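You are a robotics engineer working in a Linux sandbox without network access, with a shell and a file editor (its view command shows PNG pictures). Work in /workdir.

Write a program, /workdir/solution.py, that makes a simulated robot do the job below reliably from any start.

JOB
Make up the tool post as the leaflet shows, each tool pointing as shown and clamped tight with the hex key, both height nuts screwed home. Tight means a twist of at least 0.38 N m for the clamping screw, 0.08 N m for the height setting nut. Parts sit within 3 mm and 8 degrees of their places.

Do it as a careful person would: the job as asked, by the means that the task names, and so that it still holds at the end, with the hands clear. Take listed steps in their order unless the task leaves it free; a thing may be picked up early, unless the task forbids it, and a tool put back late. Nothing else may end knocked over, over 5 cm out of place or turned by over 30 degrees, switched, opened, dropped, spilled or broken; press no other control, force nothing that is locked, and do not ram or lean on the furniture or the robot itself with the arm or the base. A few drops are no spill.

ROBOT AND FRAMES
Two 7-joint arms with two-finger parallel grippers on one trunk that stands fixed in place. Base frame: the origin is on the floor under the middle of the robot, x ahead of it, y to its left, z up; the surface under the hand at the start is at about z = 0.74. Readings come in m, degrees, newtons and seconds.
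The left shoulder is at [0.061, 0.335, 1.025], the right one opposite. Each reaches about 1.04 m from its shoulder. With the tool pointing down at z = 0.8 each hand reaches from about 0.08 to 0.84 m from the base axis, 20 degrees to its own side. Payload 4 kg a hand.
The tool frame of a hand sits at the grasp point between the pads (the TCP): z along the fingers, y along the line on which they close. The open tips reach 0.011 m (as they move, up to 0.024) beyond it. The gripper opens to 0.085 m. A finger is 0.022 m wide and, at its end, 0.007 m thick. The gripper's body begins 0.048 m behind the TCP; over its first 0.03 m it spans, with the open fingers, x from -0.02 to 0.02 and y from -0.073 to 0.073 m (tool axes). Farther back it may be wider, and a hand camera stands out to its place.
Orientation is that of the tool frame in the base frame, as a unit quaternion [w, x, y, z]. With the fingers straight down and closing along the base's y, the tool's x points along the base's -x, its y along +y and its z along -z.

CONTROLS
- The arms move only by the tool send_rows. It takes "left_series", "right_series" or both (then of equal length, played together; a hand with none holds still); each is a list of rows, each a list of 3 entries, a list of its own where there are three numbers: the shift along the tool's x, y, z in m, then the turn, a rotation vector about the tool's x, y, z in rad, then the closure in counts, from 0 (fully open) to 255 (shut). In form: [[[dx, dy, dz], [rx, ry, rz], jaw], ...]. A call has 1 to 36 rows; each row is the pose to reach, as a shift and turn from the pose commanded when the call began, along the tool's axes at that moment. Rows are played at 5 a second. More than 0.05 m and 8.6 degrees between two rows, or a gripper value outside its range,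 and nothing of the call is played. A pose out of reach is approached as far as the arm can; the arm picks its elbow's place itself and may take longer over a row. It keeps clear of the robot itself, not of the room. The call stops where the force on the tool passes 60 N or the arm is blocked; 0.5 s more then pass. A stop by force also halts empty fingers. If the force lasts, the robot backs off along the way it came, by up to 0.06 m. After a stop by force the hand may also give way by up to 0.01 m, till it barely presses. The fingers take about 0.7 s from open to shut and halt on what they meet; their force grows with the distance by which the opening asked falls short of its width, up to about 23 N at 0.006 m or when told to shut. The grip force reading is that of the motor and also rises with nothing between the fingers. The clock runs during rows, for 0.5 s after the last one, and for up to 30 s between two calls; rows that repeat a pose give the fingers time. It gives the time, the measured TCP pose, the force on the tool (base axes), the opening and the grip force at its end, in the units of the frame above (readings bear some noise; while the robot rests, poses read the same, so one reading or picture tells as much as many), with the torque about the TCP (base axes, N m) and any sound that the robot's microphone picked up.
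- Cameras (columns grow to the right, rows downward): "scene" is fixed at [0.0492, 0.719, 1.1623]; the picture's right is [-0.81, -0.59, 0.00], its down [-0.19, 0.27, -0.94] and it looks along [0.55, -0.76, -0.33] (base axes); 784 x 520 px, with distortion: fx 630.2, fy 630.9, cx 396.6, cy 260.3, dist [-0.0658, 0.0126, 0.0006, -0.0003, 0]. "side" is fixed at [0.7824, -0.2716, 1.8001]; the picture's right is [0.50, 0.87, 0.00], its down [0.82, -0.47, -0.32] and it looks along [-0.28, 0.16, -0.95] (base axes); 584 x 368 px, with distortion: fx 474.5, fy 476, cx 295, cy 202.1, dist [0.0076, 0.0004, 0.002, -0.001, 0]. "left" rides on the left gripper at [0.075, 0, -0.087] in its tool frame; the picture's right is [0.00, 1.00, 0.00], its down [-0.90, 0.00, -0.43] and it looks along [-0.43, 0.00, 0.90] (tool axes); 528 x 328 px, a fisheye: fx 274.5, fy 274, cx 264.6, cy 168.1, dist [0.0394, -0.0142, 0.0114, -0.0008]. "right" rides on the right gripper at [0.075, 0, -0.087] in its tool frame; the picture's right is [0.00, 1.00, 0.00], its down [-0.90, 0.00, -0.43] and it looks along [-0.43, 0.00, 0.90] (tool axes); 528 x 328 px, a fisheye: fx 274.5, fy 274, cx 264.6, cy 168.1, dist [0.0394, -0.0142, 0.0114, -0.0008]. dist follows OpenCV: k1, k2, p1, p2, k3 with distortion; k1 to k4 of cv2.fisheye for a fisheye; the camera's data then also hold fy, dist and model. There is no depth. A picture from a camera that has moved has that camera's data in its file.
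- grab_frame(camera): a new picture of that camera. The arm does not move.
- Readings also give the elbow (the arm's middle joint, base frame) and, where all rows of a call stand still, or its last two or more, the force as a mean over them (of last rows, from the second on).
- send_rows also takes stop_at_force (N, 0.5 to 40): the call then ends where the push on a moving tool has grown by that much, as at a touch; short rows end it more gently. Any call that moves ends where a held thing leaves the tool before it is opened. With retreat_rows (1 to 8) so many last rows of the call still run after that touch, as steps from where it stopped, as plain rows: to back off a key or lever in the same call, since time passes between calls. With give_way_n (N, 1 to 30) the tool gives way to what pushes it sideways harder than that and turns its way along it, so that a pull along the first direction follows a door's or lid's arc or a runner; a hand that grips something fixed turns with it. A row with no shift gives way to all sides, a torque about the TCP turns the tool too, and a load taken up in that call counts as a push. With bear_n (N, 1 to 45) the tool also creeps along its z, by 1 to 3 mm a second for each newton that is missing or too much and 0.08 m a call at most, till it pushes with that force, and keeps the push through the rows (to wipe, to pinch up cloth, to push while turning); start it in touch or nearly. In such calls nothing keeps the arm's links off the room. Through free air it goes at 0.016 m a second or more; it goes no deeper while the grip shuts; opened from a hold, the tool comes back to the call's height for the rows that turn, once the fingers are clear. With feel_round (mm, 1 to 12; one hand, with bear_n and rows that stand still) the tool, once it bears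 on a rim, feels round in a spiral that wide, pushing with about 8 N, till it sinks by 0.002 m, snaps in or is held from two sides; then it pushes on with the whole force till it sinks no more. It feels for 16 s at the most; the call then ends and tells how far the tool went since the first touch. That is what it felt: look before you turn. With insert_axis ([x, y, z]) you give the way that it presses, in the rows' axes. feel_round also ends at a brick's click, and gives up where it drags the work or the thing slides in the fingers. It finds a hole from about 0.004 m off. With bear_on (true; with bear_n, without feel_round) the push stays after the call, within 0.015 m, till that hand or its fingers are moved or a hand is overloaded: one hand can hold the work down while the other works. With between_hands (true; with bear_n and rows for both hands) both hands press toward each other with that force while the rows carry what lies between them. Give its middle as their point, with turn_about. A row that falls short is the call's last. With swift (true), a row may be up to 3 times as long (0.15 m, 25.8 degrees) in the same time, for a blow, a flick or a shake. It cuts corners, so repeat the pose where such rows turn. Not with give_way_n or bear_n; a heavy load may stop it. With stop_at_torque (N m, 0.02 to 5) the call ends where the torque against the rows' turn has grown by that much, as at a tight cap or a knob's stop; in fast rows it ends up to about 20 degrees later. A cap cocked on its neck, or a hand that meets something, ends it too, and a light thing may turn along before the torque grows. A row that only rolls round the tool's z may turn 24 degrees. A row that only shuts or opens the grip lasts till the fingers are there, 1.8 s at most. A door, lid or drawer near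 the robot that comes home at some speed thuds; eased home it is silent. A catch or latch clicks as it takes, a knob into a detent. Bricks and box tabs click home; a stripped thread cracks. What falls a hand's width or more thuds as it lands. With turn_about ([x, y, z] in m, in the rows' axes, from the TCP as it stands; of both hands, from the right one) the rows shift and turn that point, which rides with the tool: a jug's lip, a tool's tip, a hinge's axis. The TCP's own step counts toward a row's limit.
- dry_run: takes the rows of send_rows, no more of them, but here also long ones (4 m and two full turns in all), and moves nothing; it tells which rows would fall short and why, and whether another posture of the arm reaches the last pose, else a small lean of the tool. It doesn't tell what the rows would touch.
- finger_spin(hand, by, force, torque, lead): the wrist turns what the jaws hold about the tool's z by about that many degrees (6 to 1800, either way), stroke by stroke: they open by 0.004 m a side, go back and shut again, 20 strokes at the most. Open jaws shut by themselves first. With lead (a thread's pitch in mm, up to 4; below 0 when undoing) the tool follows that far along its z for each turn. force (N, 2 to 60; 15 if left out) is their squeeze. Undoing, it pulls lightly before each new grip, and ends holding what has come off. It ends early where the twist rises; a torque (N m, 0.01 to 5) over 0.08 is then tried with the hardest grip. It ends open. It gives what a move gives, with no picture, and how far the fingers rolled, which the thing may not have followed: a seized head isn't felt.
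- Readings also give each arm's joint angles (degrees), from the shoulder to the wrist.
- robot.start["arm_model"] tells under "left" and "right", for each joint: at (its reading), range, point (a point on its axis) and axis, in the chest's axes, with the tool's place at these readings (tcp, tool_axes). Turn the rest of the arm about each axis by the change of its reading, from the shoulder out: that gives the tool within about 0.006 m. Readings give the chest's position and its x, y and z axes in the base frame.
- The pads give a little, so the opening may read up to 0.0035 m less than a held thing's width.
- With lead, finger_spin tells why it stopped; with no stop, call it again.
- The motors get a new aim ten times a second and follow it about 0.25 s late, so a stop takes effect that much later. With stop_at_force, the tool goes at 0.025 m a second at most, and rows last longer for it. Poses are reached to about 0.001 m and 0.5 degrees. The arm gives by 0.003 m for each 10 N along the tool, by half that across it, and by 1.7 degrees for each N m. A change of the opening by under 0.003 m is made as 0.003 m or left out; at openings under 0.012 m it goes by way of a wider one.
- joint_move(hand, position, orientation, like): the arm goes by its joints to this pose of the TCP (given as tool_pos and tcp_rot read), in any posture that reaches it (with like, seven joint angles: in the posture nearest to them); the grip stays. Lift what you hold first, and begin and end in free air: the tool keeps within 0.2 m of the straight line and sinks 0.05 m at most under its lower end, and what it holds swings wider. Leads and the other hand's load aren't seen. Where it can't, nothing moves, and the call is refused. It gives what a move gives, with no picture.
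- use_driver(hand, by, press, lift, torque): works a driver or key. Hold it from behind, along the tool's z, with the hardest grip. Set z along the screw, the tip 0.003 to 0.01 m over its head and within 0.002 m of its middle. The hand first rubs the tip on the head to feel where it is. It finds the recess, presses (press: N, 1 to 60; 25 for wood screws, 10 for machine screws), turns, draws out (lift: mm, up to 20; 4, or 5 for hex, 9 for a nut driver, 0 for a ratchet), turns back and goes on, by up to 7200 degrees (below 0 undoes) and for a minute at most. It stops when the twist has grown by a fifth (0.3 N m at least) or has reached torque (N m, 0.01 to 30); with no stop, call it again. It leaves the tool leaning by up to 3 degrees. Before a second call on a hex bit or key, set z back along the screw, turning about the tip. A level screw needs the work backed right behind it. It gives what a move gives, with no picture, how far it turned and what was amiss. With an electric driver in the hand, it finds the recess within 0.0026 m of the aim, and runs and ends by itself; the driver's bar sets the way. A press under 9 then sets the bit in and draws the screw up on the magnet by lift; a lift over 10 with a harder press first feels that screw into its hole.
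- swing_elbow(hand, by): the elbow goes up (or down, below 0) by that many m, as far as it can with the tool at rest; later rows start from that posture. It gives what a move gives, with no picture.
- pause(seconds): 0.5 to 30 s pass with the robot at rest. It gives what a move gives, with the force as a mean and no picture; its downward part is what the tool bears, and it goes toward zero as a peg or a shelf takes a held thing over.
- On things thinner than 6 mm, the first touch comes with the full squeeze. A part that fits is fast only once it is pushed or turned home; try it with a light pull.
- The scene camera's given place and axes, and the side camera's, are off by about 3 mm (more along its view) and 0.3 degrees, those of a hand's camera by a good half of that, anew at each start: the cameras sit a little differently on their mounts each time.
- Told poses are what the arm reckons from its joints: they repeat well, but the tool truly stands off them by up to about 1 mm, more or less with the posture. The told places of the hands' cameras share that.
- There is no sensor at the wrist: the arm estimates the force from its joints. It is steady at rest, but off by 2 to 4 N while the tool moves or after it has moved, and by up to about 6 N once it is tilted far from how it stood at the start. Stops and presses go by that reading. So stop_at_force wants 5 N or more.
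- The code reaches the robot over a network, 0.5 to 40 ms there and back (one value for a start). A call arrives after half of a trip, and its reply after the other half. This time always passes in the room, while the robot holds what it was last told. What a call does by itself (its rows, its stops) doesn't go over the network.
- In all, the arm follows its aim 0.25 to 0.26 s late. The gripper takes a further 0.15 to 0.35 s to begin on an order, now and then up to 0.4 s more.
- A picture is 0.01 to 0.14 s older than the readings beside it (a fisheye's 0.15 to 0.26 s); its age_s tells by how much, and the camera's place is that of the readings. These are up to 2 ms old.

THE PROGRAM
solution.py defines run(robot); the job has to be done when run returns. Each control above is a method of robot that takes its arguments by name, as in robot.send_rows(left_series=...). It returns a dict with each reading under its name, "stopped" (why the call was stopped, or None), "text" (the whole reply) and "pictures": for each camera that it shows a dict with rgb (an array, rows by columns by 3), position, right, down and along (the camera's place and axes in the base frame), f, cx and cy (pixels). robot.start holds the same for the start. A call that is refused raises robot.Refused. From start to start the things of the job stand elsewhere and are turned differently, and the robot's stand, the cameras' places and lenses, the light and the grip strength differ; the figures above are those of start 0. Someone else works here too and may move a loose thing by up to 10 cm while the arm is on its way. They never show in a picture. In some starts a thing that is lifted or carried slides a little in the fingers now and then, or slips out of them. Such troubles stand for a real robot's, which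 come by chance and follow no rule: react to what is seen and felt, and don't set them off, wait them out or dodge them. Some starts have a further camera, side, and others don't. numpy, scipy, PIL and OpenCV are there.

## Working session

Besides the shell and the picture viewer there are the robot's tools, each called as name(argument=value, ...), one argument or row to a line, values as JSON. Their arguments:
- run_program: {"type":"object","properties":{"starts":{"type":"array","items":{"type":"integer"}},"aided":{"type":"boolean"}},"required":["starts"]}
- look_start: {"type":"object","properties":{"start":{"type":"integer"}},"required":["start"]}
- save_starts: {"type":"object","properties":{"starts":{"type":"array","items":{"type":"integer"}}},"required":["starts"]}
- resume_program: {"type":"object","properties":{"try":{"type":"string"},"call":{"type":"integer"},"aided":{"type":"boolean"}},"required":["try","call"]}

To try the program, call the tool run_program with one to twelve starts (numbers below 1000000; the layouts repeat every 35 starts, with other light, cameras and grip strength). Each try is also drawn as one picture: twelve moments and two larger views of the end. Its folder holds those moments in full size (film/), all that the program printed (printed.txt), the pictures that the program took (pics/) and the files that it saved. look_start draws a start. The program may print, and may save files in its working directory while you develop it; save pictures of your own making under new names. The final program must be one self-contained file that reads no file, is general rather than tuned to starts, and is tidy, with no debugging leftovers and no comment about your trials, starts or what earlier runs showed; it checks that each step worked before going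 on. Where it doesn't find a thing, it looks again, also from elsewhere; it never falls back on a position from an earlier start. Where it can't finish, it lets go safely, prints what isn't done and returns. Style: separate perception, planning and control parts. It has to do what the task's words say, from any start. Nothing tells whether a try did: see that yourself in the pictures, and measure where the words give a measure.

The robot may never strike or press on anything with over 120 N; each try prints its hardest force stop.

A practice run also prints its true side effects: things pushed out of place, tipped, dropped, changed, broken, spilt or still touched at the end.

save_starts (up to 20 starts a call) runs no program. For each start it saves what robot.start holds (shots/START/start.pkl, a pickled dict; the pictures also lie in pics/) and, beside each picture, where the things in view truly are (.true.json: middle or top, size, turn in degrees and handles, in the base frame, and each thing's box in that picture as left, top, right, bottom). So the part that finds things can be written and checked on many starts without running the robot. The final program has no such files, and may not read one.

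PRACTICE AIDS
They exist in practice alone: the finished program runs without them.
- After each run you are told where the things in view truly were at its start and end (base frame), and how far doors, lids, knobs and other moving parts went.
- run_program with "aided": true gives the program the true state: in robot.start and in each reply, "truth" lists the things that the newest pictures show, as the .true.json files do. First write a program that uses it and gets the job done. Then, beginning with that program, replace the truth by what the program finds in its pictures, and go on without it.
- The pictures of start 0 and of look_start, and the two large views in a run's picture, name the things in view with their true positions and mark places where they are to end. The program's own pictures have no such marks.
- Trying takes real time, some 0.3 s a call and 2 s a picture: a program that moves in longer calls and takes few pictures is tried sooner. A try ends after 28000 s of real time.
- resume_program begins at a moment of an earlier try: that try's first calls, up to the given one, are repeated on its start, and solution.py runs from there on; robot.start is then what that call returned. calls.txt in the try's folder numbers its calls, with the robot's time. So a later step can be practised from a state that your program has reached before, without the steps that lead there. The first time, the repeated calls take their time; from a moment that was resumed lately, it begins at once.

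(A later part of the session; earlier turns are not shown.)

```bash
            return T @ shifted(lead @ turned(np.eye(4), rot(Z, -end * yaw), pivot), [0, out, rise])

        self.line_up(arm, aside(0.022, 8))
        block, width = self.world.block.T, arm.width
        for rise in (0, MM, -MM):
            way = [arm.carrying(block @ aside(out * MM, yaw, rise)) for out, yaw in ((17.5, 8), (8, 8), (0, 0))]
            arm.glide(way[0], step=0.005, rest=2)
            left = arm.push(way[1], 7) < 0.002 and arm.push(way[2], 7)
            note('slot', rise, left, (inverse(block) @ arm.held.T)[:3, 3] / MM, arm.width / MM, arm.force)
            if left is not False and left < 0.0016 and arm.width < width + 0.0005:
                self.let_go(arm, seat, T @ pose(lead[0, 3] * X))
                arm.move(0.035 * Z)
                return
            arm.glide(way[0], step=0.005)
        arm.glide(arm.carrying(block @ aside(0.022, 8)))
        raise Trouble('the tool did not go into its slot')

    def nudge_tool(self, arm, tool):
        """Push a tool along its slot, away from the robot, until it sticks out as far as it should."""
        block, seat = self.world.block.T, tool.seat
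        near_end = np.array([-46 if seat.side > 0 else -60.5, seat.side * 70.5, 44]) * MM
        behind = max(0.0, (seat.T - inverse(block) @ tool.T)[0, 3])
        edge = pose(near_end, rot(Y, -10) @ DOWN) @ pose(np.array([11, 0, -tip_reach(0)]) * MM)
        poses = [block @ edge, block @ edge @ pose(np.array([-22, 0, 0]) * MM, rot(Z, 180))]
        goal, back = min(poses, key=arm.reach.strain), -(behind + 0.006) * block[:3, 0]
        arm.jaw = SHUT
        self.go(arm, shifted(goal, back + 0.02 * Z))
        arm.push(shifted(goal, back), 10, step=0.01)
        arm.push(goal, 10)
        arm.move(-0.006 * block[:3, 0] + 0.003 * Z)
        arm.move(0.02 * Z)
        tool.T = self.place(seat)

    def fit_screw(self, seat):
        top = apply(self.place(seat), 0.028 * Z)
        if self.fitted(seat):
            arm, height = self.arm_near(top), None
        else:
            arm, T = self.fetch(seat, height=SCREW_SINK + MM)
            self.insert(arm, T, Z, 0.0157, SCREW_SINK - MM, 2.5, play=0.003)
            self.let_go(arm, seat, T)
            height = SCREW_SINK
        self.run_down(arm, self.fitted(seat), 0.028, 0.013, height, lead=1.0)

    def fit_nut(self, seat):
        top = apply(self.place(seat), 0.031 * Z)
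        if self.fitted(seat):
            arm, height = self.arm_near(top), None
        else:
            arm, T = self.fetch(seat, height=NUT_SINK)
            self.start_nut(arm, T)
            self.let_go(arm, seat, T)
            height = NUT_SINK - MM
        self.run_down(arm, self.fitted(seat), 0.031, 0.0218, height, lead=THREAD, torque=0.17)

    def start_nut(self, arm, T):
        """Set the held nut on its stud and turn it until the thread holds against a light pull."""
        self.line_up(arm, shifted(T, 0.02 * Z))
        place = self.world.block.T @ T
        for _ in range(3):
            goal = arm.carrying(shifted(place, (NUT_SINK + 0.005) * Z))
            arm.glide(goal, step=0.005)
            arm.play([turned(goal, rot(Z, turn), place[:3, 3]) for turn in np.linspace(0, arm.roll + 150, 36)[1:]])
            arm.move(-0.007 * Z, step=0.002, stop_at_force=6)
            start = arm.T
            arm.play([shifted(turned(start, rot(Z, -8 * k), place[:3, 3]), 1.3 * MM * max(0.0, 1 - k / 18) * level(50 * k))
                      for k in range(1, 37)], bear_n=5)
            seated, before = arm.T, arm.force
            arm.move(0.004 * Z, step=0.001, stop_at_force=7)
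            rise = arm.T[2, 3] - seated[2, 3]
            note('nut', (inverse(self.world.block.T) @ seated @ arm.grip)[:3, 3] / MM, rise / MM, before, arm.force)
            if rise < 0.003:
                return
            arm.move(0.012 * Z)
            self.gauge(arm)
        raise Trouble('the nut did not catch its thread')

    def run_down(self, arm, part, length, width, height, **options):
        """Spin a screw or a nut down with the fingers until it bears. `height` is how far it has to go, if known."""
        top = apply(self.place(part.seat), length * Z)
        for _ in range(4):
            stopped = None
            if height is not None:
                arm.jaw = jaw_for(width + SLACK)
                grip = self.upright(arm, top + max(height - 0.45 * width ** 2 / 0.013, -0.003) * Z, width + SLACK, but=[part])
                if angle(arm.T[:3, 2], -Z) > 5 or arm.distance(grip) > 0.004:
                    arm.move(0.02 * Z)
                    self.go(arm, shifted(grip, 0.02 * Z))
                    self.sight(arm.look())
                    top, before = apply(self.place(part.seat), length * Z), top
                    arm.push(shifted(grip, top - before), 8)
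                stopped = arm.twirl(2880, **options)
                arm.move(0.02 * Z)
            height = self.feel_height(arm, top)
            if height < -0.003:
                raise Missing(part)
            if stopped and height < 0.0015:
                return
        raise Trouble(f'the {part.kind.name} did not run down its thread')
E
python3 - <<'E'
p='/workdir/src/12_shapes.py'; s=open(p).read()
s=s.replace("SPINDLE = Shape(","PLUNGER_FACE = np.array([(-9.9, y, z) for y in (-3, 0, 3) for z in (5, 8, 11)]) * MM\nSPINDLE = Shape(")
open(p,'w').write(s)
E
```

```text
(no output)
```

```bash
cd /workdir; ls; ls src; wc -l src/*; cat build.sh; cat devhooks.py
```

```text
__pycache__
build.sh
ctx.py
data.py
dev.py
devhooks.py
e1.py
e2.py
e3.py
e4.py
e5.py
e6.py
e7.py
ev.sh
exp.py
exp2.py
mont.py
mountL0.pkl
mounts.pkl
pics
pk.py
runs
shapefit.py
shapes_dev.py
shots
solution.py
src
start0
t1.py
t10.py
t11.py
t12.py
t13.py
t2.py
t20.py
t21.py
t22.py
t23.py
t24.py
t3.py
t4.py
t5.py
t6.py
t7.py
t8.py
t9.py
v
xh.py
00_head.py
10_solids.py
12_shapes.py
20_view.py
25_coarse.py
27_relief.py
30_parts.py
35_world.py
40_reach.py
42_terrain.py
44_grasps.py
46_plan.py
60_arm.py
70_crew.py
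72_handling.py
80_fitting.py
base0.py
cam.py
    95 src/00_head.py
   143 src/10_solids.py
   101 src/12_shapes.py
   237 src/20_view.py
    23 src/25_coarse.py
   167 src/27_relief.py
   267 src/30_parts.py
    83 src/35_world.py
    68 src/40_reach.py
    94 src/42_terrain.py
    70 src/44_grasps.py
   146 src/46_plan.py
   148 src/60_arm.py
   145 src/70_crew.py
   123 src/72_handling.py
   296 src/80_fitting.py
    80 src/base0.py
    50 src/cam.py
  2336 total
#!/bin/bash
# usage: build.sh [exp file]  -> solution.py
cd /workdir
if [ -n "$1" ]; then cat src/[0-9]*.py devhooks.py "$@" > solution.py; else cat src/[0-9]*.py > solution.py; fi
python3 -m py_compile solution.py && wc -l solution.py

import pickle, time, os
np.set_printoptions(precision=2, suppress=True, linewidth=160)
_call = Arm.call
SHOTS = []
CALLS = [0]
T0 = time.time()
def look(self, name=''):
    pic = self.robot.grab_frame(camera=self.side)['pictures'][self.side]
    CALLS[0] += 1
    pickle.dump({'pic': pic, 'side': self.side, 'T': self.T, 'width': self.width, 'name': name, 'mount': self.mount}, open('s%03d.pkl' % len(SHOTS), 'wb'))
    v = self.view(pic); v.number = len(SHOTS)
    SHOTS.append(name)
    return v
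def call(self, control, **a):
    r = _call(self, control, **a)
    CALLS[0] += 1
    ex = [l for l in r['text'].split('\n') if l and not l.startswith(('left_', 'right_', 'chest', 't:')) and 'joints allow' not in l]
    ex = [l.split('; the commanded')[0] for l in ex]
    if ex: print('  #', CALLS[0], r.get('t'), control, ex)
    return r
Arm.look, Arm.call = look, call
SHAPES = {'block': BLOCK, 'rest': REST, 'leaflet': LEAFLET, 'L': BOARDS[1], 'R': BOARDS[-1]}
def save(crew, name):
    w = crew.world
    key = lambda b: next(k for k, s in SHAPES.items() if s is b.shape)
    pickle.dump(dict(front=w.front, block=w.block.T, leaflet=w.leaflet and w.leaflet.T, fixtures=[(key(b), b.T) for b in w.fixtures],
        parts=[(p.kind.name, {k: v for k, v in vars(p).items() if k not in ('kind', 'shape', 'views')}) for p in w.parts],
        arms=[(a.mount, a.jaw, w.parts.index(a.held) if a.held else None, a.grip, GRASPS[a.held.kind].index(a.grasp) if a.held else None) for a in crew.arms], calls=CALLS[0], model=crew.robot.start['arm_model'],
        extra={k: v for k, v in vars(crew).items() if k not in ('robot', 'arms', 'world')}), open(name + '.state', 'wb'))
    print('== saved', name, 'after call', CALLS[0], 't', crew.arms[0].readings['t'], 'wall', round(time.time() - T0), 'cpu', round(time.process_time()))
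def restore(robot, path, cls=None):
    d = pickle.load(open('/workdir/' + path, 'rb'))
    robot.start.setdefault('arm_model', d['model'])
    crew = (cls or Crew)(robot); w = crew.world
    w.front, w.block, w.leaflet = d['front'], Body(BLOCK, d['block']), Body(LEAFLET, d['leaflet'])
    w.fixtures = [Body(SHAPES[k], T) for k, T in d['fixtures']]
    for n, v in d['parts']:
        p = Part(next(k for k in KINDS if k.name == n), v['T']); vars(p).update(v); w.parts.append(p)
    for a, (m, j, h, g, *k) in zip(crew.arms, d['arms']):
        if k and h is not None: a.grasp = GRASPS[w.parts[h].kind][k[0]]
        a.mount, a.jaw, a.held, a.grip = m, j, None if h is None else w.parts[h], g
    vars(crew).update(d['extra'])
    CALLS[0] = d['calls']
    return crew
def show(view, bodies, name, half=None, size=400):
    uv = view.project(apply(bodies[0].T, bodies[0].shape.corners)); c = (uv.min(0) + uv.max(0)) / 2; h = half or max((uv.max(0) - uv.min(0)).max() / 2 * 1.5, 30)
    s = size / 2 / h; M = np.array([[s, 0, size / 2 - s * c[0]], [0, s, size / 2 - s * c[1]]])
    im = cv2.warpAffine(view.rgb[:, :, ::-1].copy(), M, (size, size), flags=cv2.INTER_CUBIC); im = (255 * (im / 255.) ** 0.7).astype(np.uint8)
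    for b in bodies:
        t = Trace(b, view, 2, [o for o in bodies if o is not b])
        for p, k in zip(t.pixels, t.match()): cv2.circle(im, tuple(np.round((s * (p - c) + size / 2) * 16).astype(int).tolist()), 14, (0, int(255 * k), int(255 * (1 - k))), -1, cv2.LINE_AA, 4)
    cv2.putText(im, name, (3, 14), 0, 0.5, (0, 255, 255), 1)
    cv2.imwrite('o%04d_%s.png' % (CALLS[0], name), im)
def desc(steps): return ' | '.join('%s %s g%d tilt%d'%(s.action,s.arm.side[0],[k for k in GRASPS.values() if s.grasp in k][0].index(s.grasp),angle((s.T@s.grasp.T)[:3,2],-Z))+(' @%s'%np.round(s.T[:3,3],2) if s.action in('put','pass') else '') for s in steps)
def note(name, *values, view=None, bodies=(), steps=None):
    print('  ', CALLS[0], name, *[round(float(v), 2) if isinstance(v, (float, np.floating)) else v for v in values], desc(steps) if steps else '')
    if view is not None: show(view, bodies, name)
def truth(arm, name, radius=0.12):
    r = arm.robot.grab_frame(camera=arm.side); CALLS[0] += 1
    for t in r.get('truth') or []:
        if name in t['name'] and np.linalg.norm(np.array(t['centre'][:2]) - arm.T[:2, 3]) < radius: print('   truth', t['name'], t['centre'], t['yaw'], t['tilt'])
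def nearest(w, kind, xy):
    return min((p for p in w.parts if p.kind is kind), key=lambda p: np.linalg.norm(p.middle[:2] - xy))
def rel(crew, T): return (inverse(crew.world.block.T) @ T)[:3, 3] / MM
def at(crew, x, y, z, yaw=0): return crew.world.block.T @ pose(np.array([x, y, z]) * MM, rot(Z, yaw))
```

```bash
cd /workdir; cat src/0*.py src/1*.py
```

```text
"""Make up the quick-change tool post as its leaflet shows.

Sections: geometry, shapes of the things, perception, planning, control, and the job itself.
Lengths are in metres (the shape tables in millimetres), angles in degrees, poses are 4 x 4 matrices.
"""
import collections
import functools
import itertools
import math

import cv2
import numpy as np
from scipy.sparse import csgraph
from scipy.spatial import ConvexHull, cKDTree
from scipy.spatial.transform import Rotation

# ======================================================================================================
# Geometry
# ======================================================================================================

MM = 0.001
BENCH = 0.74
X, Y, Z = np.eye(3)


def unit(v):
    v = np.asarray(v, float)
    return v / (np.linalg.norm(v, axis=-1, keepdims=True) + 1e-12)


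def spin(vector):
    """Rotation matrix of a rotation vector in radians."""
    return cv2.Rodrigues(np.array(vector, float))[0]


def rotvec(matrix):
    return Rotation.from_matrix(matrix).as_rotvec()


def rot(axis, degrees):
    return spin(unit(axis) * math.radians(degrees))


def swing(a, b):
    """Rotation vector of the shortest turn from direction a to direction b."""
    c = np.cross(a, b)
    return unit(c) * math.atan2(np.linalg.norm(c), np.dot(a, b))


def angle(a, b):
    return math.degrees(math.acos(np.clip(unit(a) @ unit(b), -1, 1)))


def wrap(degrees):
    return (degrees + 180) % 360 - 180


def pose(position=(0, 0, 0), rotation=np.eye(3)):
    T = np.eye(4)
    T[:3, :3], T[:3, 3] = rotation, position
    return T


def inverse(T):
    return pose(-T[:3, :3].T @ T[:3, 3], T[:3, :3].T)


def apply(T, points):
    return np.asarray(points, float) @ T[:3, :3].T + T[:3, 3]


def shifted(T, shift):
    return pose(T[:3, 3] + shift, T[:3, :3])


def turned(T, rotation, about):
    """The pose T after a turn about a fixed point."""
    return pose(about + rotation @ (T[:3, 3] - about), rotation @ T[:3, :3])


def frame(z, y):
    """Rotation with the given z axis and a y axis as near to y as can be."""
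    z = unit(z)
    x = unit(np.cross(y, z))
    return np.c_[x, np.cross(z, x), z]


def heading(v):
    return math.degrees(math.atan2(v[1], v[0]))


def level(degrees):
    return rot(Z, degrees) @ X


# ======================================================================================================
# Shapes
# ======================================================================================================

class Solid:
    """A convex piece, given by its corners in millimetres."""

    def __init__(self, corners):
        self.corners = np.array(corners, float) * MM
        self.hull = ConvexHull(self.corners)
        _, first = np.unique(np.round(self.hull.equations, 5) + 0.0, axis=0, return_index=True)
        self.planes = self.hull.equations[first]

    def depth(self, points):
        """Signed distance, positive outside (a lower bound near the corners)."""
        return (points @ self.planes[:, :3].T + self.planes[:, 3]).max(-1)

    def edges(self, step):
        """Points on the edges, with their tangents."""
        points, tangents = [], []
        for i, corners in enumerate(self.hull.simplices):
            for k, j in enumerate(self.hull.neighbors[i]):
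                if j > i and self.hull.equations[i, :3] @ self.hull.equations[j, :3] < 0.999:
                    a, b = self.corners[np.delete(corners, k)]
                    n = max(1, round(np.linalg.norm(b - a) / step))
                    points.append(a + np.outer((np.arange(n) + 0.5) / n, b - a))
                    tangents.append(np.tile(unit(b - a), (n, 1)))
        return np.vstack(points), np.vstack(tangents)

    def skin(self, step):
        """Points spread over the surface."""
        points = []
        for a, b, c in self.corners[self.hull.simplices]:
            n = math.ceil(max(np.linalg.norm(b - a), np.linalg.norm(c - a), np.linalg.norm(c - b)) / step * 1.5)
            i, j = np.nonzero(np.add.outer(np.arange(n + 1), np.arange(n + 1)) <= n)
            points.append(a + np.outer(i / n, b - a) + np.outer(j / n, c - a))
        return np.vstack([self.corners, thin(np.vstack(points), step)])


class Round(Solid):
    """An upright cylinder."""

    def __init__(self, diameter, z0, z1, x=0.0, y=0.0):
        super().__init__([(*p, z) for p in polygon(16, diameter, x, y) for z in (z0, z1)])
        self.middle, self.radius, self.ends = np.array([x, y, 0]) * MM, diameter / 2 * MM, (z0 * MM, z1 * MM)

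    def depth(self, points):
        radial = np.linalg.norm(points[..., :2] - self.middle[:2], axis=-1) - self.radius
        return np.maximum(radial, np.maximum(self.ends[0] - points[..., 2], points[..., 2] - self.ends[1]))

    def edges(self, step):
        n = max(12, round(2 * math.pi * self.radius / step))
        out = np.array([level(360 * k / n) for k in range(n)])
        return (np.vstack([self.middle + out * self.radius + z * Z for z in self.ends]),
                np.tile(np.cross(Z, out), (2, 1)))

    def outline(self, eye, step):
        """Points on the two lines where the wall turns away from the eye."""
        to_eye = (eye - self.middle)[:2]
        reach = np.linalg.norm(to_eye)
        if reach < 1.5 * self.radius:
            return np.zeros((0, 3))
        n = max(1, round((self.ends[1] - self.ends[0]) / step))
        heights = self.ends[0] + (np.arange(n) + 0.5) / n * (self.ends[1] - self.ends[0])
        a = math.atan2(to_eye[1], to_eye[0]) + np.array([[-1], [1]]) * math.acos(self.radius / reach)
        return self.middle + np.stack(np.broadcast_arrays(self.radius * np.cos(a), self.radius * np.sin(a), heights),
                                      -1).reshape(-1, 3)


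def thin(points, step):
    return points[np.unique(np.floor(points / step + 0.37).astype(int), axis=0, return_index=True)[1]]


def polygon(n, diameter, x=0.0, y=0.0):
    return [(x + diameter / 2 * math.cos(2 * math.pi * k / n), y + diameter / 2 * math.sin(2 * math.pi * k / n))
            for k in range(n)]


def prism(outline, z0, z1):
    return Solid([(x, y, z) for x, y in outline for z in (z0, z1)])


def box(x0, x1, y0, y1, z0, z1):
    return Solid(list(itertools.product((x0, x1), (y0, y1), (z0, z1))))


def hexagon(across_flats, z0, z1):
    return prism(polygon(6, across_flats / math.cos(math.pi / 6)), z0, z1)


class Shape:
    """A thing made of convex pieces, less some holes, with the edges that a camera may see of it."""

    def __init__(self, name, solids, holes=(), step=1.5, skin_step=3.0, middle=None):
        self.name, self.solids, self.holes, self.step = name, solids, holes, step * MM
        self.planes = np.zeros((len(solids), max(len(s.planes) for s in solids), 4))
        for i, s in enumerate(solids):
            self.planes[i] = np.resize(s.planes, self.planes.shape[1:])
        self.corners = np.vstack([s.corners for s in solids])
        self.middle = (self.corners.min(0) + self.corners.max(0)) / 2 if middle is None else np.array(middle) * MM
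        self.radius = np.linalg.norm(self.corners - self.middle, axis=1).max()
        points, tangents = (np.vstack(v) for v in zip(*[s.edges(self.step) for s in [*solids, *holes]]))
        keep = np.flatnonzero(self._creased(points, tangents))
        keep = keep[np.unique(np.round(points[keep] / (0.6 * self.step)), axis=0, return_index=True)[1]]
        self.edge_points, self.edge_tangents = points[keep], tangents[keep]
        skin = np.vstack([s.skin(skin_step * MM) for s in solids])
        self.skin = skin[self.depth(skin) > -0.4 * MM]
        self.bulk = np.vstack([self.skin, *[(s.corners + 3 * s.corners.mean(0)) / 4 for s in solids]])

    def _creased(self, points, tangents):
        """Which points lie on a real edge, and not on the seam between two pieces."""
        u = unit(np.cross(tangents, [0.31, 0.53, 0.79]))
        a = np.linspace(0, 2 * math.pi, 24, endpoint=False)[:, None, None]
        ring = points + 0.3 * MM * (np.cos(a) * u + np.sin(a) * np.cross(tangents, u))
        filled = self.depth(ring) < 0
        for hole in self.holes:
            filled &= hole.depth(ring) > 0
        share = filled.mean(0)
        return (share > 0.05) & (share < 0.95) & (abs(share - 0.5) > 0.07)

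    def depth(self, points):
        return np.min([s.depth(points) for s in self.solids], 0)

    def hides(self, points, eye):
        """Which points this shape hides from the eye (all in the shape's frame)."""
        normals, offsets = self.planes[..., :3].astype(np.float32), self.planes[..., 3:].astype(np.float32)
        points = (points + 0.4 * MM * unit(eye - points)).astype(np.float32)
        slope = normals @ (eye.astype(np.float32) - points).T
        slope[slope == 0] = 1e-12
        t = -(normals @ points.T + offsets) / slope
        enter = (t * (slope < 0)).max(1).clip(0)
        leave = np.where(slope > 0, t, np.float32(1)).min(1).clip(None, 1)
        return (enter < leave).any(0)

    def edges(self, eye):
        """The edge points and their tangents that the eye sees (all in the shape's frame)."""
        walls = [s.outline(eye, self.step) for s in self.solids if isinstance(s, Round)]
        points = np.vstack([self.edge_points, *walls])
        tangents = np.vstack([self.edge_tangents, np.tile(Z, (len(points) - len(self.edge_points), 1))])
        seen = ~self.hides(points, eye)
        return points[seen], tangents[seen]


BOTH = (1, -1)
BLOCK_TOP, HOLDER_HEIGHT, BOARD_TOP = 76, 37.5, 9

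# The block: x runs along the tools, the dovetails are at +y and -y, z = 0 is the bench.
BLOCK = Shape('block', [
    prism([(a * x, b * y) for a in BOTH for b in BOTH for x, y in ((60, 80), (55, 85))], 0, 14),
    box(-37.7, 37.7, -69.8, 69.8, 14, 30), box(-41.9, 41.9, -41.9, 41.9, 30, BLOCK_TOP), hexagon(14.8, BLOCK_TOP, 83),
    *[prism([(-16.4, s * 41.9), (16.4, s * 41.9), (22.5, s * 50.9), (-22.5, s * 50.9)], 30, BLOCK_TOP) for s in BOTH]],
    [*[Round(15, 56, BLOCK_TOP, 0, s * 21) for s in BOTH],
     *[box(-8.3, 8.3, s * 30, s * 50.9, 45.7, 62.3) for s in BOTH]], step=3, skin_step=4)

# The holder: the groove is at -x, the slot for the tool at +x.
STUD_X, HOLE_X, HOLE_Y, SLOT_FLOOR = -4, 8.5, 26, 8.7
HOLDER = Shape('holder', [
    box(-8.4, 0, -42, 42, 0, HOLDER_HEIGHT), box(0, 17.5, -42, 42, 0, SLOT_FLOOR),
    box(0, 17.5, -42, 42, 23.7, HOLDER_HEIGHT), Round(7.3, HOLDER_HEIGHT, 55, STUD_X),
    *[prism([(-17.5, s * 17.6), (-8.4, s * 23.5), (-8.4, s * 42), (-17.5, s * 42)], 0, HOLDER_HEIGHT) for s in BOTH]],
    [Round(8.5, 30, HOLDER_HEIGHT, HOLE_X, s * HOLE_Y) for s in BOTH], step=2)

# The tool: its point is at +x, with the gold insert on top.
TOOL = Shape('tool', [box(-54, 43.7, -5.9, 5.9, 0, 12), prism([(43.7, -5.9), (43.7, 5.9), (52.5, 0)], 0, 12),
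                      prism([(43.7, -4.9), (43.7, 4.9), (54, 0)], 12, 13)], step=2, middle=(0, 0, 6))
INSERT = np.array([(45.5, -2, 13), (45.5, 0, 13), (45.5, 2, 13), (47.5, 0, 13), (49.5, 0, 13)]) * MM
PLUNGER = Shape('plunger', [box(-9.9, 9.9, -7.9, 7.9, 0, 15.9)])
PLUNGER_FACE = np.array([(-9.9, y, z) for y in (-3, 0, 3) for z in (5, 8, 11)]) * MM
SPINDLE = Shape('spindle', [Round(13.9, 0.4, 28), Round(21.4, 28, 31.6), hexagon(13.9, 31.6, 43.7)])
SCREW = Shape('screw', [Round(7, 0.3, 20), Round(12.7, 20, 28)], [Round(6.6, 24, 28)], step=1.2)
NUT = Shape('nut', [Round(29.5, 0, 4), Round(15.3, 4, 19.2), Round(21.8, 19.2, 31)], [Round(9.4, 0, 31)])


def hex_bar(*stations):
    """Pieces of a hexagonal bar that lies in the x-z plane, through stations (x, z, its direction there)."""
    rings = [[(x - r * math.sin(math.radians(a)), y, z + r * math.cos(math.radians(a))) for r, y in polygon(6, 6.9)]
             for x, z, a in stations]
    return [Solid(a + b) for a, b in zip(rings, rings[1:])]


# The hex key: the long arm runs up z from its tip, the short arm along +x.
KEY = Shape('key', hex_bar((0, 0, 90), (0, 82.3, 90), (1.3, 87, 60), (4.7, 90.4, 30), (9.4, 91.7, 0), (32.7, 91.7, 0)),
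            step=2, skin_step=2.5, middle=(0, 0, 55))
REST = Shape('rest', [box(-65, 65, -35, 35, 0, 8), *[box(x - 4, x + 4, -30, 30, 8, 16) for x in (-42.3, 42.3)]],
             step=3, skin_step=4)

SOCKETS = ((-50, 24, 39, 15), (5, 16.5, 31, 8.4), (55, 16.5, 31, 8.4))    # y, diameter, top, bore
SOCKET_X, SOCKET_FLOOR = -25, 11


def board_shape(side):
    cradles = [box(x - 4, x + 4, side * (20 + y0), side * (20 + y1), z0, z1) for x in (30, 90)
               for y0, y1, z0, z1 in ((-11.3, 11.3, BOARD_TOP, 16), (-11.3, -6.5, 16, 19.5), (6.5, 11.3, 16, 19.5))]
    return Shape('board', [box(-115, 115, -85, 85, 0, BOARD_TOP), *cradles,
                           *[Round(d, BOARD_TOP, top, SOCKET_X, side * y) for y, d, top, _ in SOCKETS]],
                 [Round(bore, BOARD_TOP, top, SOCKET_X, side * y) for y, _, top, bore in SOCKETS], step=3, skin_step=4)


BOARDS = {side: board_shape(side) for side in BOTH}
SLABS = (REST, *BOARDS.values())

# The leaflet stands on its lower edge and leans back, towards +x.
LEAFLET_UP = rot(Y, 32) @ Z
LEAFLET = Shape('leaflet', [Solid([up * LEAFLET_UP + y * Y + back * X
                                   for up in (0, 305) for y in (-215, 215) for back in (0, 1.5)])], step=6, skin_step=8,
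                middle=(0, 0, 0))
LEAFLET_STAND = Shape('stand', [Solid([(x, y, z) for y in (-170, 170) for x, z in ((5, 0), (170, 0), (90, 130))])],
                      step=20, skin_step=8)


def tip_reach(width):
    """How far the finger tips stand beyond the TCP at an opening (both in millimetres)."""
    return math.sqrt(57.5 ** 2 - (width / 2 - 5.5) ** 2) - 33


def pad_solids(width):
    tip = tip_reach(width)
    return [box(-11, 11, s * width / 2, s * (width / 2 + 7), tip - 37.5, tip) for s in BOTH]


@functools.cache
def hand_shape(width):
    """The gripper, its camera and the wrist in the tool frame, at an opening in whole millimetres."""
    h, tip = width / 2, tip_reach(width)
    backs = [box(-8, 8, s * (h + 7), s * (h + 13), tip - 37.5, tip - 6) for s in BOTH]
    links = [Solid([(a * x, s * y, z) for a in BOTH for x, y, z in (
        (15, h, tip - 36), (15, h + 15, tip - 34), (15, h + 36, tip - 39), (19, 69 + h / 7, -62),
        (20, 69 + h / 7, -92), (20, 6, -62), (20, 6, -92))]) for s in BOTH]
    return Shape('hand', [*pad_solids(width), *backs, *links, box(-20, 20, -40, 40, -104, -46), Round(80, -150, -102),
                          box(-58, -30, -22, 22, -121, -82), box(36, 97, -16, 16, -126, -82),
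                          box(30, 82, -48, 48, -175, -142), Round(96, -350, -150)], step=50, skin_step=10)


@functools.cache
def finger_screen(width):
    """The fingers, a little enlarged, as they stand in their camera's way."""
    h, tip = width / 2, tip_reach(width)
    return Shape('fingers', [solid for s in BOTH for solid in (
        box(-12, 12, s * (h + 0.3), s * (h + 15), tip - 38, tip + 1),
        Solid([(a * x, s * y, z) for a in BOTH for x, y, z in (
            (16, h - 1, tip - 34), (16, h + 16, tip - 31), (17, h + 39, tip - 37), (21, 78, -62), (21, 5, -62))]))],
        step=50, skin_step=50)
```

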